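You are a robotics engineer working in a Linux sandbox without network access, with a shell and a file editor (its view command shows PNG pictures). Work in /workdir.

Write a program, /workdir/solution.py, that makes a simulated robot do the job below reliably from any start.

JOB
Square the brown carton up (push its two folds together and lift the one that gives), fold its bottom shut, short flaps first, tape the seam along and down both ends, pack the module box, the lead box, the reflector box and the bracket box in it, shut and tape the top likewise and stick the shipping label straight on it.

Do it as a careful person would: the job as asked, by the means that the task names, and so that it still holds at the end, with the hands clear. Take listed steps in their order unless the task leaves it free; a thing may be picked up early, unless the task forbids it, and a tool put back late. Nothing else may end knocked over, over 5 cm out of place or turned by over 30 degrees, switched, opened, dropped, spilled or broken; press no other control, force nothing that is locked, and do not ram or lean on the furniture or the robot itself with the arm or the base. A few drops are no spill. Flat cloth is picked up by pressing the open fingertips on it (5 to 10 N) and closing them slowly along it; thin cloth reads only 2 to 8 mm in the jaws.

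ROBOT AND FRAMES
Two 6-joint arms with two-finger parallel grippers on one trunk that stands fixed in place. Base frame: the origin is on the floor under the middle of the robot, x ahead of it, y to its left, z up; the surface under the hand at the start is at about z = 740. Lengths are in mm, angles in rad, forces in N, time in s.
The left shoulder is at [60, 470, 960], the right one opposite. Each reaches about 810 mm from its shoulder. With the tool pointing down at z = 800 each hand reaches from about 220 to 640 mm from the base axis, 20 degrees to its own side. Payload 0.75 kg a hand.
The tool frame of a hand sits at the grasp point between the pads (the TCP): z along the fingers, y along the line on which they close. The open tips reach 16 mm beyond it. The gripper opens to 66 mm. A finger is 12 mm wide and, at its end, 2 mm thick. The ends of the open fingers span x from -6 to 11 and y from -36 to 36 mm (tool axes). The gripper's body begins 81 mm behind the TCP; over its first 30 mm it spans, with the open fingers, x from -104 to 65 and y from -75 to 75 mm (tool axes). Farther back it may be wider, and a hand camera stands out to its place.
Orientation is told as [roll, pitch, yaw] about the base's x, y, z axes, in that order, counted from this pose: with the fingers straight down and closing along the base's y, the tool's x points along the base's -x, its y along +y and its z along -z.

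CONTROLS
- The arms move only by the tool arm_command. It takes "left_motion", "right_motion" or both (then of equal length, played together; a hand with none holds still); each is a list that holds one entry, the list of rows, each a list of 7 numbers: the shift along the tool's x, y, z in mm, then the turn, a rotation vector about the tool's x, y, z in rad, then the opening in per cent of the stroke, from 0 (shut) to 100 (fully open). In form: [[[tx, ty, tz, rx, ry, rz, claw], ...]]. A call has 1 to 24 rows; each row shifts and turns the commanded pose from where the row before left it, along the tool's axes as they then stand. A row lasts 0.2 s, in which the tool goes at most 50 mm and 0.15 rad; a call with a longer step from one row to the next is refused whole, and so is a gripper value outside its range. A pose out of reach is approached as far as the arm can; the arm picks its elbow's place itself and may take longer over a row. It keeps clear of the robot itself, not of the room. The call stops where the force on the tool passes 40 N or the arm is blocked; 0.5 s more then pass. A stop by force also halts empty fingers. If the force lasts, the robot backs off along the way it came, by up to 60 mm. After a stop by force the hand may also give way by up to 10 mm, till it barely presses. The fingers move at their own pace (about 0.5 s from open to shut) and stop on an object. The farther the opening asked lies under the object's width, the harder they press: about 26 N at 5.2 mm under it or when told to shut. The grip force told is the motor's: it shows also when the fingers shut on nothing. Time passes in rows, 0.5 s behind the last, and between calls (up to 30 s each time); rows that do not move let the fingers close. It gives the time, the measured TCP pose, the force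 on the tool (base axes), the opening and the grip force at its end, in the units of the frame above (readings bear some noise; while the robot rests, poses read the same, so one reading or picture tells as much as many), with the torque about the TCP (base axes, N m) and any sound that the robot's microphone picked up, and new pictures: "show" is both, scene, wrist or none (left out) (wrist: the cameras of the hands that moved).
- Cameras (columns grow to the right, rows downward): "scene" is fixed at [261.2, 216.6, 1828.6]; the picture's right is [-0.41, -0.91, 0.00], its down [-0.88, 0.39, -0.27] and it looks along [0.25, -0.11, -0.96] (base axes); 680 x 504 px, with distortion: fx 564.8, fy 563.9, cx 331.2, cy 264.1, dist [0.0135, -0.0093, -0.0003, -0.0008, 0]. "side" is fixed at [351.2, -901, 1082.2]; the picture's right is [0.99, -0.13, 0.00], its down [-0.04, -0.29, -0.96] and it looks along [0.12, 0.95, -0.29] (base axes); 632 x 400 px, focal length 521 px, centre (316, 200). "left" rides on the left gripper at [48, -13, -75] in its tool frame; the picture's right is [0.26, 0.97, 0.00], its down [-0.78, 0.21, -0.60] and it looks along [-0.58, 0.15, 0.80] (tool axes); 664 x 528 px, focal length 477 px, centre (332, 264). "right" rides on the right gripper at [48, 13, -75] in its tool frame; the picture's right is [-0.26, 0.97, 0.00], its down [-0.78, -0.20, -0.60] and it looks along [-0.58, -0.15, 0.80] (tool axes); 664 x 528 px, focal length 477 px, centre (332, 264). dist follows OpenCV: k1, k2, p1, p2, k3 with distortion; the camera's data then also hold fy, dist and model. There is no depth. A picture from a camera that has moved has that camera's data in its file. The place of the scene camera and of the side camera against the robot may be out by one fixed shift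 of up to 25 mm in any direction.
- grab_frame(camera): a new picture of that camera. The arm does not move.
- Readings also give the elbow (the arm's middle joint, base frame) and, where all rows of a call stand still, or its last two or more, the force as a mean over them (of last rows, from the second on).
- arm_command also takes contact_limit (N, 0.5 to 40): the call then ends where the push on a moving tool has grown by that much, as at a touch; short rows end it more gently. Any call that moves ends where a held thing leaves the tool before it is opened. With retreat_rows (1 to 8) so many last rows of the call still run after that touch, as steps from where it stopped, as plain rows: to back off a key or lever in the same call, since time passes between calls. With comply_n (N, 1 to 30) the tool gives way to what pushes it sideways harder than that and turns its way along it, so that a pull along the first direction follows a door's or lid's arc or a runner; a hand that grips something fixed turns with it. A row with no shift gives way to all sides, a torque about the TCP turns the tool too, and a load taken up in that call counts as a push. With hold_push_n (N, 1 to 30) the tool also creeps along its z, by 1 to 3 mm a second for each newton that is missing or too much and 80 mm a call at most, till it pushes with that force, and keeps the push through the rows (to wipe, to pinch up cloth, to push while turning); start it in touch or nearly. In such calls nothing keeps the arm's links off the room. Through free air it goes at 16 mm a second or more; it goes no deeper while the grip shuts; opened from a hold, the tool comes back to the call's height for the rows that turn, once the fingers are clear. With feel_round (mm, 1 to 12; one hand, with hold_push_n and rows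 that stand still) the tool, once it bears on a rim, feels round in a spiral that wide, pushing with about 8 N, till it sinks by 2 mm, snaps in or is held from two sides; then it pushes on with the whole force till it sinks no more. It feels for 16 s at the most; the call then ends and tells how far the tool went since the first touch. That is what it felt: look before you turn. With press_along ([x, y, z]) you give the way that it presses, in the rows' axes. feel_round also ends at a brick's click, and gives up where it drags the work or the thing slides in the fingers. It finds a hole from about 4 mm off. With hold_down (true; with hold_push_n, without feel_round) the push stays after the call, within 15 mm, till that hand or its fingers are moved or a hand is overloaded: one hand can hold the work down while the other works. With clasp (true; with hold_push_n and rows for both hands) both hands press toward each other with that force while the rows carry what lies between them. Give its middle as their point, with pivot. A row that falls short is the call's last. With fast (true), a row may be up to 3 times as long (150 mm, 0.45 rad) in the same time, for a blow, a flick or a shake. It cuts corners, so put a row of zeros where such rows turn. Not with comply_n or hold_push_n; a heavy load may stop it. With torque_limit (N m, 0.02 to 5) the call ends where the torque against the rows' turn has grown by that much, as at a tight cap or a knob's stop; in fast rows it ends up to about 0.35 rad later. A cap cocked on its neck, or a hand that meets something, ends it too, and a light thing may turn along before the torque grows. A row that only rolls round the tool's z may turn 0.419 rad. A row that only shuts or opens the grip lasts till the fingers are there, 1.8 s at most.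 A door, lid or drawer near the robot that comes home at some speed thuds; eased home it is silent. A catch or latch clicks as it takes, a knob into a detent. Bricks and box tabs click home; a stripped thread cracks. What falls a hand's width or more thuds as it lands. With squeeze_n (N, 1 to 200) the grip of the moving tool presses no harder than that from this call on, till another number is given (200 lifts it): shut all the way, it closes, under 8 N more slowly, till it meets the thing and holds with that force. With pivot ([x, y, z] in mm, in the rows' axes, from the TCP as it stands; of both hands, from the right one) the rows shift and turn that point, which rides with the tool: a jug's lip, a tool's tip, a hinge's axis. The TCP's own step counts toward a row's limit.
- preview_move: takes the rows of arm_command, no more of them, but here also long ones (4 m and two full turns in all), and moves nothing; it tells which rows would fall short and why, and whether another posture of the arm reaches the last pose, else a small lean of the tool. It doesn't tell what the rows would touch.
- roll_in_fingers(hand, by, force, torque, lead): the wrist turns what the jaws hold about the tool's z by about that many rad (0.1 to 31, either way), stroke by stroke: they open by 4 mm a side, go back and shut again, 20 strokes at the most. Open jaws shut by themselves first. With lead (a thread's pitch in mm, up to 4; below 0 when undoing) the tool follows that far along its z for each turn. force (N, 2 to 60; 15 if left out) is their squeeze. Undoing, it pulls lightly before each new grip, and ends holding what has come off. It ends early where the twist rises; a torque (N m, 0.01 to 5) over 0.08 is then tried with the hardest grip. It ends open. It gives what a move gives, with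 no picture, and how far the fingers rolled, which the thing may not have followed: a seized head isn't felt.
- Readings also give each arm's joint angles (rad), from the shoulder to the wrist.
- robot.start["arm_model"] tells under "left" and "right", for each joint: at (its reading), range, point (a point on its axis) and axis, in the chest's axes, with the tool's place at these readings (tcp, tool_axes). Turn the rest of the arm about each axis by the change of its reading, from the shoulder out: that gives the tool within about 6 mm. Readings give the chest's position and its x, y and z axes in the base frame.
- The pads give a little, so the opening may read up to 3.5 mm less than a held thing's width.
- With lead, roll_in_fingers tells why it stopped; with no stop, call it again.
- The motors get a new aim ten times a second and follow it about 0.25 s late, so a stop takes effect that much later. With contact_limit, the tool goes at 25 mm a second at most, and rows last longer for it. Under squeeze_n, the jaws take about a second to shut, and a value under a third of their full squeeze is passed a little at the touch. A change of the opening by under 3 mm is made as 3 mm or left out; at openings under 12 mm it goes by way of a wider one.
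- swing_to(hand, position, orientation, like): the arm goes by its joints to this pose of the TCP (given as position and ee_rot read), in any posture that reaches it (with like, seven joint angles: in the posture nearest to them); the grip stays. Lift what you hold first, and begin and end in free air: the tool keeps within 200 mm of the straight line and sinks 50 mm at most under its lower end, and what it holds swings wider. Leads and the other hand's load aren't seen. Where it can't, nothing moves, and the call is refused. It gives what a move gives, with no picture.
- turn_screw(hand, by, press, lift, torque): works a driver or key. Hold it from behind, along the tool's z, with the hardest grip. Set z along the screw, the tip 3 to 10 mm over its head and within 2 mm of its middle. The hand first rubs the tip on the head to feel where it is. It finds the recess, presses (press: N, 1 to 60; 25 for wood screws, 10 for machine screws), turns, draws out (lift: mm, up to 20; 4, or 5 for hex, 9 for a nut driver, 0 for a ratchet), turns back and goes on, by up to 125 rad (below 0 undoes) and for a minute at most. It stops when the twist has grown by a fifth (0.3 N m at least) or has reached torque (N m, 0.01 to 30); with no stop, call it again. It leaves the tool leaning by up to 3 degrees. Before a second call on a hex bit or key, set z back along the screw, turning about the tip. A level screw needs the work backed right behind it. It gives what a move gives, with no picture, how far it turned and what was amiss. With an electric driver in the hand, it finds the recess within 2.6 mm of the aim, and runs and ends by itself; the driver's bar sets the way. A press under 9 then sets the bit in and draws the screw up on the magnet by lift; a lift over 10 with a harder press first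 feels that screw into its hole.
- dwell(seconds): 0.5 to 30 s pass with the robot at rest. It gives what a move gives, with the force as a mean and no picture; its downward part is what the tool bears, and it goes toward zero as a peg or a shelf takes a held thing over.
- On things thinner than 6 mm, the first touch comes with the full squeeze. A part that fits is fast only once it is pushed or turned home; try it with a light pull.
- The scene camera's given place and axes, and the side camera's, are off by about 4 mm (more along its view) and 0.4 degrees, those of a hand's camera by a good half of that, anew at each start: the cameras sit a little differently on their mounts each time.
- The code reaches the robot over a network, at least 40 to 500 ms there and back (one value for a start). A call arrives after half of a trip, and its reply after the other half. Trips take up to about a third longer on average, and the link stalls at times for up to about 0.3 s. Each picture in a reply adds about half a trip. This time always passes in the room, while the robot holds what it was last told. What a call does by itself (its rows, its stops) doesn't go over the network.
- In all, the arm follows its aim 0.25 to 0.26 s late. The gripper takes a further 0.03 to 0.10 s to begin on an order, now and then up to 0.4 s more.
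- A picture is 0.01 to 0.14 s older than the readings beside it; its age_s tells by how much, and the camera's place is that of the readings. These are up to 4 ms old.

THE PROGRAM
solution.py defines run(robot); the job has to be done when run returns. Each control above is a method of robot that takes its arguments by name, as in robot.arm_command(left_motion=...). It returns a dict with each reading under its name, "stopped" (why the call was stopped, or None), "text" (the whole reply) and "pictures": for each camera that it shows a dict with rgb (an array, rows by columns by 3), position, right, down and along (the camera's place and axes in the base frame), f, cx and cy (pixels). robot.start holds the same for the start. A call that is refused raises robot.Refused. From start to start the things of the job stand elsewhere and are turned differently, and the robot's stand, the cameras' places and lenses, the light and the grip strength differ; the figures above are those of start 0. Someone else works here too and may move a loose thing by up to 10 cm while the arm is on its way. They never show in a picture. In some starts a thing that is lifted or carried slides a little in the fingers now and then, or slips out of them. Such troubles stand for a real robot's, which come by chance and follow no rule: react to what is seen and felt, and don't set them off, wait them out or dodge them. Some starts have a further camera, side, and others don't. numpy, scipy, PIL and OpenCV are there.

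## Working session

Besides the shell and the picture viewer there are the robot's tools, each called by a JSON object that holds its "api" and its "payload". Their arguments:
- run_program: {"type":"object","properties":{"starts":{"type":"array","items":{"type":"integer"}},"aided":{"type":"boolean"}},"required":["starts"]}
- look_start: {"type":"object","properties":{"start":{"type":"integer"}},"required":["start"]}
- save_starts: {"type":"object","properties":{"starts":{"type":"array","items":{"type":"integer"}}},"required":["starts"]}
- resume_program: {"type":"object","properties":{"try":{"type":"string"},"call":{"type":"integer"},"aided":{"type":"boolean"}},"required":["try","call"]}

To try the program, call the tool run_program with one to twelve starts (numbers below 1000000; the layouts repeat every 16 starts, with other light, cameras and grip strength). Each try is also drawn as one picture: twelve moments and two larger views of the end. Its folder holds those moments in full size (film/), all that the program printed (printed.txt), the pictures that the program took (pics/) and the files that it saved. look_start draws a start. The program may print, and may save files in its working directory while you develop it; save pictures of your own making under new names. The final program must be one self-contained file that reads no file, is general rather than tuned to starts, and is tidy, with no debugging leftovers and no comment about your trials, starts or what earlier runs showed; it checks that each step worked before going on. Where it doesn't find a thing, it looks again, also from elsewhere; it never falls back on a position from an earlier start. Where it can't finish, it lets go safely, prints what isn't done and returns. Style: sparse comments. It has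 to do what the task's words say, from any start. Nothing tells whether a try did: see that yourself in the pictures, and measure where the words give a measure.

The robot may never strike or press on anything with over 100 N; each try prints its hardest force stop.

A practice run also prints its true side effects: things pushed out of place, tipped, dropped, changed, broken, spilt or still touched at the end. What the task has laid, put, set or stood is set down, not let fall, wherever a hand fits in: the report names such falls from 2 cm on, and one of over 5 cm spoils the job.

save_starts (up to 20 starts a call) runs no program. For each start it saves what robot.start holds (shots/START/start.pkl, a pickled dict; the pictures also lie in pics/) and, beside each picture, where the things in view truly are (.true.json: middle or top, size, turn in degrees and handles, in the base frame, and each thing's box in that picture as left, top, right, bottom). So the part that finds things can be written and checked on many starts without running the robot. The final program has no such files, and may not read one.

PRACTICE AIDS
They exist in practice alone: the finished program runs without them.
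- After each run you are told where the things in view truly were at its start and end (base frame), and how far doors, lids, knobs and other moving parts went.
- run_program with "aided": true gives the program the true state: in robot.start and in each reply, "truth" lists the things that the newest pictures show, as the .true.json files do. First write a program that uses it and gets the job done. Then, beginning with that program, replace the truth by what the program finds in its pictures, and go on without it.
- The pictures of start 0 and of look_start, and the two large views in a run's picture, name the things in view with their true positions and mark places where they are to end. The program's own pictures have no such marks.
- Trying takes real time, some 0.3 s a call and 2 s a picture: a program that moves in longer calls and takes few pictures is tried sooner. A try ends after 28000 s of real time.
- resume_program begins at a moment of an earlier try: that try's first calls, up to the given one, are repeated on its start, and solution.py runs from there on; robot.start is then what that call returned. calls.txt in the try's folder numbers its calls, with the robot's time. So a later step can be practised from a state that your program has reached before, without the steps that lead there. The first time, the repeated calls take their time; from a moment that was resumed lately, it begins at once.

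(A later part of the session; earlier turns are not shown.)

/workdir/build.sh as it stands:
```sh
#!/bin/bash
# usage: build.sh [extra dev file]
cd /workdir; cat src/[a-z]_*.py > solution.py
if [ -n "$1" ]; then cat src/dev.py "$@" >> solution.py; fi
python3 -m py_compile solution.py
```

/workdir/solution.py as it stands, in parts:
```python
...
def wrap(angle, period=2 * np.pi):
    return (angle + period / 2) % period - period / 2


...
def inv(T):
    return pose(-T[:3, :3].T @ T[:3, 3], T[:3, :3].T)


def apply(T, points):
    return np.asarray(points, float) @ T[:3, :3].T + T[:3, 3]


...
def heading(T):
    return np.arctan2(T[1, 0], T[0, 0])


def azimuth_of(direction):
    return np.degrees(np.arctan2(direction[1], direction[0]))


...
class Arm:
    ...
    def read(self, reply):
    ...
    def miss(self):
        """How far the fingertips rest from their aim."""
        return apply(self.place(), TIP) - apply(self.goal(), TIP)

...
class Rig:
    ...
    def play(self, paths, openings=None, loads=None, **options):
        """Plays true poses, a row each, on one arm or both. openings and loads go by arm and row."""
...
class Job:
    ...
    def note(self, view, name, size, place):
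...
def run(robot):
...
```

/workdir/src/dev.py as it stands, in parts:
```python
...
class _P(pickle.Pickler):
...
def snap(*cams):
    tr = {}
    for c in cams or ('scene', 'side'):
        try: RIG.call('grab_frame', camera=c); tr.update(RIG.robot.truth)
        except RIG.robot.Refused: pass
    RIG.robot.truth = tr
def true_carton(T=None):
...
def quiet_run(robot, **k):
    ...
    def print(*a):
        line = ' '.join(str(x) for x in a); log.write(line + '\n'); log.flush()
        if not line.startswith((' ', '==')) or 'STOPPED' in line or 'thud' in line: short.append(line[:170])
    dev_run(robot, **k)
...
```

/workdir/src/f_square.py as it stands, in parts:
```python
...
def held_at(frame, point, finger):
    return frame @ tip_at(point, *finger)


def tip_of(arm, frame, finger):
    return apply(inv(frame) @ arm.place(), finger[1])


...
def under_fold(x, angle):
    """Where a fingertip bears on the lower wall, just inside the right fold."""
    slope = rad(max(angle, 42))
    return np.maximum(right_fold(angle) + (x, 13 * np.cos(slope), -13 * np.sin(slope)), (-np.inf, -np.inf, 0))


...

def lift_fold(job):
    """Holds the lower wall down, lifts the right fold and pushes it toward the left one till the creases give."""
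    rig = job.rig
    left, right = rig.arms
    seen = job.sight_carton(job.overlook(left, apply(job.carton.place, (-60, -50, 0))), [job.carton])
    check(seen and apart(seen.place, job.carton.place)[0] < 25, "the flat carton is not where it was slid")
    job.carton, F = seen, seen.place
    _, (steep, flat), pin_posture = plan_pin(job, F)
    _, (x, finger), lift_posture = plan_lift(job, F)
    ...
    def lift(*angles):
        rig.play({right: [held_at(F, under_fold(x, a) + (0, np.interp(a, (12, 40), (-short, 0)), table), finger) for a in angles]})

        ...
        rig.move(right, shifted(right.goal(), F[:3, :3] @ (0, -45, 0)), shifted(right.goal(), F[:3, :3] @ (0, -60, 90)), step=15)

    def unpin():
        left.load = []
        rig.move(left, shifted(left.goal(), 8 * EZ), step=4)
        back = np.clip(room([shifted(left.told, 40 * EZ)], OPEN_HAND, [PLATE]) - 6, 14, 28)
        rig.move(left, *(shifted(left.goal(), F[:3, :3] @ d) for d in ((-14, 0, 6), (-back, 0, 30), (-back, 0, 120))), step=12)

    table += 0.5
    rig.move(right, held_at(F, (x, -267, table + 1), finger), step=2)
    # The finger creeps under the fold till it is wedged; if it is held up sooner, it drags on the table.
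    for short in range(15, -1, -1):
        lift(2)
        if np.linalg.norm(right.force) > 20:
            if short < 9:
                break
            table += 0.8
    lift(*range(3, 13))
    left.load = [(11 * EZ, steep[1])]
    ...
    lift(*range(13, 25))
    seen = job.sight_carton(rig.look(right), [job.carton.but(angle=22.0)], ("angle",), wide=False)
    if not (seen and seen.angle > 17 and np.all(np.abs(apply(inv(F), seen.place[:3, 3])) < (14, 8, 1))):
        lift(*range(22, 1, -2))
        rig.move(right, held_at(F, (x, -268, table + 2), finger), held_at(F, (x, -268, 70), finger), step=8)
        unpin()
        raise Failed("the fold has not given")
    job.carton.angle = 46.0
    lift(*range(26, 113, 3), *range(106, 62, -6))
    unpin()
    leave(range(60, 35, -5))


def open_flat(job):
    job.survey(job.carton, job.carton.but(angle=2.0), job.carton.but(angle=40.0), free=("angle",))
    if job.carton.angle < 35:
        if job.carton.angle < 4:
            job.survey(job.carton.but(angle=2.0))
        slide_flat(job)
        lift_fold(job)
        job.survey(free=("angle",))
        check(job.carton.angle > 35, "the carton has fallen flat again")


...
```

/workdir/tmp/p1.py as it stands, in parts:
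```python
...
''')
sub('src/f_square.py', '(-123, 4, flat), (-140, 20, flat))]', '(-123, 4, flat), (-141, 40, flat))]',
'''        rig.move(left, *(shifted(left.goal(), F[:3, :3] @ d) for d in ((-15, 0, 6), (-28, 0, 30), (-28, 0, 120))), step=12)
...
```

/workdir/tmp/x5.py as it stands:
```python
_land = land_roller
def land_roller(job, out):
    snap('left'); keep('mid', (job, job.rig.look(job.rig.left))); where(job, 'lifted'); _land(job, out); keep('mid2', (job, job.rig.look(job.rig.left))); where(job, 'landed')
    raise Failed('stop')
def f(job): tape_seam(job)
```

```bash
cd /workdir && cat src/e_things.py
```

```text
# ---------------------------------------------------------------- the things of the job

BOXES = {"module box": (150, 58, 36), "lead box": (80, 55, 30),
         "reflector box": (70, 52, 22), "bracket box": (76, 44, 32)}
# hue from, hue to, least saturation
TINTS = {"module box": (17, 37, 0.5), "lead box": (41, 66, 0.36), "reflector box": (-18, 14, 0.29),
         "bracket box": (210, 242, 0.38), "tape gun": (-18, 14, 0.42)}
# the white panel that parts a box's colour
PRINT_WIDTH = 30
WEIGHTS = {"module box": 1.5, "lead box": 0.6, "reflector box": 0.3, "bracket box": 0.6, "tape gun": 3.5, "label": 0.0}
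ROLLER, ROLL, HANDLE = vec(142, -50, 0), vec(37, 9.5, 0), vec(-88.5, -18, 0)
GUN_LEVEL, LABEL_LEVEL = 29.0, 75.0
LABEL = (114, 76, 0.4)
BOARD, BOARD_LEAN = (427, 305), rad(30)
CARD_THICK = 3.4
# heights of the long flaps' hinges, standing on the open top flaps and on the shut bottom
BOTTOM_UP, UPRIGHT = FLAP + HEIGHT, HEIGHT + CARD_THICK / 2


def gun_solids(T):
    return [Solid(T @ pose(ROLL), (106, 106, 58), 53), Solid(T @ pose(HANDLE), (130, 22, 34)),
            Solid(T @ pose(ROLLER), (24, 24, 54), 12), Solid(T @ pose((108, -22, 0), rot_z(-0.6)), (85, 44, 54))]


def gun_red(T, view):
    """What shows of its handle and hub; on its back a plate covers part of each."""
    if apply(inv(T), view.T[:3, 3])[2] < -150:
        return [Solid(T @ pose(HANDLE - 9 * EX), (111, 19, 28), 3), Solid(T @ pose((36, 34, -24)), (50, 19, 2), 9)]
    return [Solid(T @ pose(HANDLE), (129, 22, 34), 3), Solid(T @ pose(ROLL + 24.5 * EZ), (72, 72, 2), 36)]


def ways_to_lie(name):
    """A thing's sizes and its poses over a place on the table. The gun may also stand on any two of its roll, roller and handle."""
    if name == "tape gun":
        lies = ((GUN_LEVEL, 0, 0), (GUN_LEVEL - 3, 180, 0), (48.5, -90, -21), (87.3, -90, 49.4), (46.0, 90, 6.4))
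        return [(None, pose(height * EZ, rot_x(rad(over)) @ rot_z(rad(pitch)))) for height, over, pitch in lies]
    if name == "label":
        return [(vec(*LABEL), pose(LABEL_LEVEL * EZ))]
    a, b, c = BOXES[name]
    return [(vec(*size), pose(size[2] / 2 * EZ)) for size in ((a, b, c), (a, c, b), (b, c, a))]


def with_roll(view, hidden, guesses, lie):
    """Those guesses at the gun's place that have its roll where the picture is orange or red."""
    warm = view.tinted(-18, 48, 0.42) | hidden
    rolls = [view.shade(gun_solids(planar(*x) @ lie)[:1]) for x in guesses]
    return [x for x, roll in zip(guesses, rolls) if warm[roll].sum() > 0.3 * roll.sum()]


def board_plate(T, thick=4.0):
    return [Solid(T @ pose(R=rot_y(BOARD_LEAN)) @ pose((thick / 2, 0, BOARD[1] / 2)), (thick, *BOARD))]


class Carton:
    """Where the carton is and how it is folded. Its frame has x along the seam and z toward the open end.

    Sides 0 to 3 face +y, -x, -y and +x. Angles are in degrees.
    """

    def __init__(self, place, level=BOTTOM_UP, angle=90.0, lying=False, short=0.0, long=0.0):
        self.place, self.level, self.angle, self.lying = place, level, angle, lying
        self.short, self.long = short, long

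    def but(self, **changes):
        return Carton(**{**vars(self), **changes})

    def facing_away(self):
        """The same carton with its x pointing away from the robot."""
        return self.but(place=self.place @ pose(R=rot_z(np.pi * (self.place[0, 0] < 0))))

    def frame(self):
        """A lying carton's place is the middle of the wall beneath, with x toward its top flaps."""
        if not self.lying:
            return self.place
        a = rad(self.angle)
        return self.place @ pose((RIM_X, -WIDTH / 2 * np.cos(a), WIDTH / 2 * np.sin(a) + CARD_THICK),
                                 np.column_stack([-EY, EZ, -EX]))

    def top(self):
        """A frame in the middle of the shut flaps' upper face."""
        return self.place @ pose((0, 0, self.level + CARD_THICK / 2))

    def corner(self, k):
        a = rad(self.angle)
        ahead = LENGTH / 2 * (1 - 2 * (k % 2)) + WIDTH / 2 * np.cos(a)
        return vec(ahead, WIDTH / 2 * np.sin(a), 0) * (1 - 2 * (k % 4 // 2))

    def wall(self, k):
        """A frame at the foot of a side, in the middle of the card, with x inward."""
        a, b = self.corner(k), self.corner(k + 1)
        along = unit(a - b)
        inward = np.cross(along, EZ)
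        return self.frame() @ pose((a + b - CARD_THICK * inward) / 2, np.column_stack([inward, along, EZ]))

    def flap(self, k, fold):
        """A frame in a flap's hinge, with z along the flap and x out of its inner face."""
        return self.wall(k) @ pose((0, 0, self.level - 4 * (k % 2)), rot_y(rad(fold)))

    def panels(self, thick=CARD_THICK, sides=range(4)):
        """Walls and flaps, thickened outward."""
        found, out = [], (CARD_THICK - thick) / 2
        for k in sides:
            span, fold = (WIDTH, self.short) if k % 2 else (LENGTH, self.long)
            overlap = 2 * CARD_THICK * np.sin(rad(self.angle))
            found += [Solid(self.wall(k) @ pose((out, 0, self.level / 2)), (thick, span + overlap, self.level)),
                      Solid(self.flap(k, fold) @ pose((out, 0, FLAP / 2)), (thick, span - 6, FLAP))]
        return found

    def seen(self):
        floor = [Solid(self.place @ pose((0, 0, 4)), (LENGTH, WIDTH, 8))] * int(self.level == UPRIGHT)
        return self.panels() + floor

    def bulk(self, spare=0.0):
        T = self.place
        corners = apply(inv(T), np.vstack([panel.corners() for panel in self.panels()]))
        low, high = corners.min(0), corners.max(0)
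        return Solid(T @ pose((low + high) / 2), high - low + 2 * spare)

    def cover(self):
        """Solids that cover it in a picture, with all that is in it."""
        if self.long > -20:
            return [self.bulk()]
        return self.panels(14) + [self.but(long=0.0).bulk()]


def flat_values(T):
    return vec(T[0, 3], T[1, 3], heading(T))


class Job:
    """What is known of the table, and the looking that keeps it up to date."""

    def __init__(self, rig):
        self.rig = rig
        self.rng = np.random.default_rng(1)
        self.carton = self.board = self.edge = self.span = self.feeder = self.label = None
        self.places, self.sizes = {}, {name: vec(*size) for name, size in {**BOXES, "label": LABEL}.items()}
        self.loose = ["tape gun", "label", *BOXES]
        self.packed = {}
        self.held = {}
        self.way_back = {}
        self.last_seen, self.doubted, self.gone = {}, {}, set()
        # How unlikely it is that a box stands so high.
        self.unlikely = {(name, height): 0.06 * (height > size[2]) for name, size in BOXES.items() for height in size}
        self.gun_home = None
        self.gun_handled = self.gun_dropped = self.strip_laid = self.flipped = False

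    def body(self, name, T):
        return gun_solids(T) if name == "tape gun" else [Solid(T, self.sizes[name])]

    def things(self, *skip):
        feeder = [Solid(self.feeder @ pose((36, 0, -LABEL_LEVEL / 2)), (112, 124, LABEL_LEVEL))] if self.feeder is not None else []
        return feeder + [solid for name, T in self.places.items() if name not in skip
                         for solid in ([Solid(T, LABEL + vec(6, 6, 20))] if name == "label" else self.body(name, T))]

    def solids(self, *skip):
        """All that stands on the table but the carton."""
        return self.things(*skip) + board_plate(self.board, 120.0)

    def in_hands(self, skip=None):
        return [solid for arm, (name, hold) in self.held.items() if arm is not skip
                for solid in self.body(name, arm.place() @ inv(hold))]

    def take_up(self, arm, name, hold):
        """Notes that a hand holds a thing; hold is the tool's pose in the thing's frame."""
        self.held[arm] = name, hold
        self.places.pop(name, None)
        arm.carried = surface(self.body(name, inv(hold)))
        arm.load = [(-WEIGHTS[name] * EZ, apply(inv(hold), (15 * (name == "tape gun"), 0, 0)))]

    def let_go(self, arm):
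        self.held.pop(arm, None)
        arm.carried, arm.load = np.zeros((0, 3)), []

    def lose(self, arm):
        name, hold = self.held[arm]
        self.last_seen[name] = np.r_[(arm.place() @ inv(hold))[:2, 3], TABLE]
        self.gun_dropped |= name == "tape gun"
        self.unlikely.update({(name, height): 0.0 for height in BOXES.get(name, ())[:2]})
        self.let_go(arm)

    def check_grip(self, arm):
        name = self.held[arm][0]
        if arm.width < 12:
            self.lose(arm)
            raise Failed(f"the {name} has slipped out of the fingers")

    def put_back(self, arm):
        """Sets what a hand holds down where it came from."""
        name, hold = self.held[arm]
        places, opening = self.way_back[arm]
        way = [T @ hold for T in places[1:]]
        self.go(arm, posture_for(arm, way[::-1], arm.aim, -(name == "tape gun"))[1])
        self.rig.play({arm: way[::-1]})
        self.let_go(arm)
        self.rig.grip(arm, opening)
        self.places[name] = places[0]
        self.rig.move(arm, way[0] @ pose((0, 0, -60)), step=12)

    def go(self, arm, posture, opening=None):
        """Takes an arm through free air to a posture."""
        if opening is not None and abs(arm.claw * STROKE / 100 - opening) > 1:
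            self.rig.grip(arm, opening)
        carton = self.carton.panels() if self.carton.long < -20 else [self.carton.bulk()]
        # The gun's weight would twist it in fingers that point up or down.
        level = arm in self.held and self.held[arm][0] == "tape gun"
        check(any(travel(self.rig, arm, posture, self.solids() + self.in_hands(arm) + carton, level) for _ in range(3)),
              f"the {arm.name} arm has come to another posture")

    def park(self, *arms):
        for arm in arms or self.rig.arms:
            if arm not in self.held and np.abs(arm.aim - parked(arm)).max() > 0.05:
                self.go(arm, parked(arm))

    def peek(self, arm, target, directions, distance=260.0):
        """A hand camera's picture of the target; directions list (azimuth, tilt) as for lean, best first."""
        options = []
        for k, (azimuth, tilt) in enumerate(directions):
            for spin in (180, 0, 90, 270):
                T = aim_camera(arm, target - distance * lean(azimuth, tilt), target, rad(azimuth + spin + 1))
                options.append((k / 4, [T], None))
        solids = self.solids() + self.in_hands() + [self.carton.bulk(), TOP] + arm_solids(self.rig.other(arm))
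        self.go(arm, choose(arm, options, OPEN_HAND, solids, 40)[1], STROKE)
        self.rig.wait(0.5)
        return self.rig.look(arm)

    def overlook(self, arm, target):
        """A picture of the target from above, on the arm's side of it."""
        toward = azimuth_of(target - arm.shoulder)
        return self.peek(arm, target, [(toward + turn, tilt) for tilt in (30, 45, 15) for turn in (0, 30, -30)], 330)

    def hidden(self, view, solids):
        arms = [solid for arm in self.rig.arms if arm is not view.arm for solid in arm_solids(arm)]
        return grown(view.shade(arms + [PLATE]), 4) | grown(view.shade(solids), 2) | view.fingers()

    def on_table(self, point):
        return self.edge - 20 < point[0] < self.edge + 560 and abs(point[1]) < 720

    def patches(self, view, name):
        """Where a picture has this thing's colour, the middles of those patches, and where it could be hidden."""
        alike = [] if name == "label" else self.things(name, "label", *self.gone) + self.in_hands()
        hidden = self.hidden(view, alike + self.carton.cover())
        gap = PRINT_WIDTH * view.focal[0] / (view.T[2, 3] - TABLE - 30) * (name in BOXES)
        return *blobs((view.pale() if name == "label" else view.tinted(*TINTS[name])) & ~hidden, 120, gap), hidden

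    def sight(self, view, name, in_sight=0.6, elsewhere=0.8):
        """Looks for a thing in a picture, first where it was; so much of it has to show. Tells whether it is found."""
        mask, middles, hidden = self.patches(view, name)
        trials = [(size, lie, None, elsewhere) for size, lie in ways_to_lie(name)]
        if name in self.places:
            if name == "tape gun" and not (self.gun_handled or self.gun_dropped):
                del trials[1:]
            start = flat_values(self.places[name])
            trials.insert(0, (self.sizes.get(name), inv(planar(*start)) @ self.places[name], [start], in_sight))
        best, found = 0.0, None
        for size, lie, starts, least in trials:
            def shape(x):
                return gun_red(planar(*x) @ lie, view) if size is None else [Solid(planar(*x) @ lie, size)]

            if starts is None:
                parts = [solid.T[:3, 3] for solid in shape(np.zeros(3))]
                points = [(view.on_plane(middle, part[2]), part) for middle in middles for part in parts]
                yaws = rad(np.arange(-180, 180, 15) if size is None else np.arange(-90, 90, 30))
                starts = [vec(*(p - rot_z(yaw) @ part)[:2], yaw) for p, part in points if self.on_table(p) for yaw in yaws]
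                if size is None:
                    starts = with_roll(view, hidden, starts, lie)
            fit, share, x = best_fit(view, mask, hidden, shape, starts, (30, 30, 0.5), 3)
            fit += 0.08 * (lie[2, 2] < 0.5) - 0.04 * (name in BOXES and size[2] > BOXES[name][2])
            likely = fit - (self.unlikely[name, size[2]] if name in BOXES else 0.0)
            if fit > 0.82 and likely > best and share > least:
                best, found = likely + 0.01, (size, planar(*x) @ lie)
            if found and (best > 0.9 if name in BOXES else lie[2, 2] > 0.5):
                break
        if found:
            self.note(view, name, *found)
        elif name in self.places:
            fit, share = self.still_there(view, name)
            if fit < 0.5 and share > 0.6:
                self.gone.add(name)
        return bool(found)

    def note(self, view, name, size, place):
        before, self.places[name], self.last_seen[name] = self.places.get(name), place, place[:3, 3]
        self.gone.discard(name)
        if name == "tape gun":
            moved = before is not None and (apart(before, place)[0] > 50 or place[2, 2] < 0.5)
            self.gun_dropped, self.gun_handled = self.gun_dropped or moved and self.gun_handled, False
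            # Where someone else moves it from its place, that is its new place.
            if self.gun_home is None or moved and not (self.gun_dropped or astray(before, self.gun_home)):
                self.gun_home = place
        elif name in BOXES:
            self.sizes[name] = size
        else:
            self.places[name] = self.feeder = toward_feeder(view, place)

    def sight_carton(self, view, expected, free=(), wide=True):
        """Fits each of these cartons to a picture, with some of its angles free. Gives the best, or None."""
        mask = cv2.GaussianBlur(view.warmth(), (0, 0), 0.7) > 0.052
        if self.label is not None:
            mask |= blobs(view.pale() & ~view.shade(board_plate(self.board)), 300)[0]
        hidden = self.hidden(view, self.things("label") + self.in_hands() + board_plate(self.board))
        spread = (30, 30, 0.3, *[15] * len(free))
        shifts = [np.r_[dx, dy, rad(turn), [0] * len(free)] for dx in range(-120, 121, 40)
                  for dy in range(-120, 121, 40) for turn in (-40, -20, 0, 20, 40)]
        best = (0.88, None)
        for steps in ([0], shifts)[:1 + wide]:
            for carton in expected:
                def moved(x):
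                    return carton.but(place=planar(*x[:3]), **dict(zip(free, x[3:])))

                first = np.r_[flat_values(carton.place), [getattr(carton, name) for name in free]]
                fit, share, x = best_fit(view, mask, hidden, lambda v: moved(v).seen(),
                                         [first + step for step in steps], spread, 4)
                if fit > best[0] and share > (0.3 if wide else 0.12 * (view.arm is None)):
                    best = (fit, moved(x))
            if best[0] > 0.93:
                break
        return best[1]

    def sight_fixtures(self, view):
        """Finds the table's edges and the instruction board."""
        xs, ys = np.arange(120, 700, 2.0), np.arange(-800, 800, 4.0)
        top = view.flatten(pose((0, 0, TABLE)), xs, ys, np.float32(view.tinted(185, 240, 0.09)))
        self.edge = xs[np.argmax(np.convolve(top[:, np.abs(ys) < 450].mean(1) > 0.25, np.ones(10))[9:] > 9.5)]
        self.span = ys[top[xs > self.edge].mean(0) > 0.2][[0, -1]]
        guesses = [vec(self.edge + dx, y, 0) for dx in (440, 490, 540) for y in range(-200, 201, 80)]
        fit, _, x = best_fit(view, blobs(view.pale(), 6000)[0], self.hidden(view, []),
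                             lambda v: board_plate(planar(*v)), guesses, (40, 60, 0.2))
        check(fit > 0.75, "the instruction board is not in sight")
        self.board = planar(*x)

    def doubt(self, name, place):
        """Calls for another look at a thing, unless that has found it at this very place before."""
        before, self.doubted[name] = self.doubted.get(name), place
        check(before is not None and apart(before, place)[0] < 8, f"the {name} was moved")

    def still_there(self, view, name):
        """How well a picture shows a thing where it was, and how much of that place is in sight."""
        T, (mask, _, hidden) = self.places[name], self.patches(view, name)
        return agreement(view, gun_red(T, view) if name == "tape gun" else self.body(name, T), mask, hidden)

    def glance(self):
        """Makes sure, from where the arms are, that nothing has been moved meanwhile."""
        view = self.rig.look()
        for name, T in [(name, self.places[name]) for name in self.loose if name in self.places]:
            fit, share = self.still_there(view, name)
            if fit < 0.7 and self.sight(view, name, 0.85):
                check(apart(T, self.places[name])[0] < 25, f"the {name} was moved")
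            elif fit < 0.3 and share > 0.6:
                self.doubt(name, T)
        seen = self.sight_carton(view, [self.carton], wide=False)
        if seen is None:
            seen = self.sight_carton(view, [self.carton])
        if seen is not None and apart(seen.place, self.carton.place)[0] > 25:
            self.doubt("carton", self.carton.place)

    def find(self, name, view):
        """Finds a thing in the scene picture or, failing that, with the hands' cameras.
        One that the carton hides is taken to be where it was last seen, till a hand misses it there."""
        if self.sight(view, name) or name in self.places and self.still_there(view, name)[1] < 0.6:
            return
        spots = [vec(self.edge + dx, y, TABLE) for y in (300, -300, 500, -500, 100, -100) for dx in (120, 300)]
        last = self.last_seen.get(name)
        for spot in spots if last is None else [last] + sorted(spots, key=lambda spot: np.linalg.norm(spot - last)):
            arm = self.rig.left if spot[1] > 0 else self.rig.right
            try:
                found = arm not in self.held and self.sight(self.overlook(arm, spot), name)
            except Failed:
                continue
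            self.park(arm)
            if found:
                return
        raise Failed(f"the {name} is nowhere in sight")

    def survey(self, *expected, free=(), wanted=()):
        """Stands back and looks at the whole table. The carton has to be one of those expected."""
        self.park()
        view, expected = self.rig.look(), expected or [self.carton]
        for _ in range(2):
            for name in self.loose:
                self.sight(view, name)
            seen = self.sight_carton(view, expected, free)
            if seen is None or apart(seen.place, self.carton.place)[0] < 25:
                break
            self.carton = seen
        for arm in self.rig.arms:
            if seen is None and arm not in self.held:
                seen = self.sight_carton(self.overlook(arm, self.carton.bulk().T[:3, 3]), expected, free)
                self.park(arm)
        check(seen, "the carton is not as it should be")
        self.carton = seen
        for name in wanted:
            self.find(name, view)


def toward_feeder(view, T):
    """The label's frame, turned so that its x points to the dark feeder under it."""
    ends = [view.flatten(T, side * np.arange(63.0, 78, 3), np.arange(-40.0, 41, 8)).mean() for side in (1, -1)]
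    return T if ends[0] <= ends[1] else T @ pose(R=rot_z(np.pi))


def take_stock(job):
    job.sight_fixtures(job.rig.look())
    job.survey(wanted=job.loose)
```

```bash
cd /workdir && cp solution.py old/solution_0325.py && python3 - <<'E'
s=open('src/f_square.py').read()
a=s.index('def lift_fold(job):'); b=s.index('def open_flat(job):')
f=s[a:b]
f=f.replace("""    lift(*range(26, 113, 3), *range(106, 62, -6))
""","""    def note(tag):
        snap('scene'); C, th = true_carton()
        rim = apply(inv(F), apply(C, (0,0,0))) if C is not None else None
        print('PIN', tag, 'tip', tip_of(left, F, flat) - (0, 0, pin_table), 'F', left.force, 'R', right.miss(), right.force,
              *([] if C is None else ['th', round(th), 'mid', apply(inv(F), [t['centre'] for k, t in rig.robot.truth.items() if k == 'brown carton'][0]), 'yaw', round(wrap(azimuth_of(C[:3, 1]) - np.degrees(heading(F)) - 90, 180), 1)]))
    note(24)
    for first in range(26, 113, 15):
        rig.play({right: [held_at(F, under_fold(x, a) + (np.interp(a, (24, 112), (0, BIAS)), np.interp(a, (12, 40), (-short, 0)), table), finger) for a in range(first, min(first + 15, 113), 3)]})
        note(min(first + 12, 110))
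    rig.play({right: [held_at(F, under_fold(x, a) + (BIAS, 0, table), finger) for a in range(106, 62, -6)]})
    note(64)
""")
f=f.replace("    table += 0.5\n","    table += 0.5\n    snap('scene'); print('PIN', 0, 'pinned', pinned, tip_of(left, F, steep) - (0, 0, pin_table), 'mid', [apply(inv(F), t['centre']) for k, t in rig.robot.truth.items() if k == 'brown carton'])\n")
open('tmp/x5.py','w').write('BIAS = 0.0\n'+f+"def run(robot): quiet_run(robot, tries=1, until=2)\n")
E
sed -i "s/if not line.startswith((' ', '=='))/if not line.startswith((' ', '==', 'PIN'))/" src/dev.py; ./build.sh tmp/x5.py
```

```text
(no output)
```

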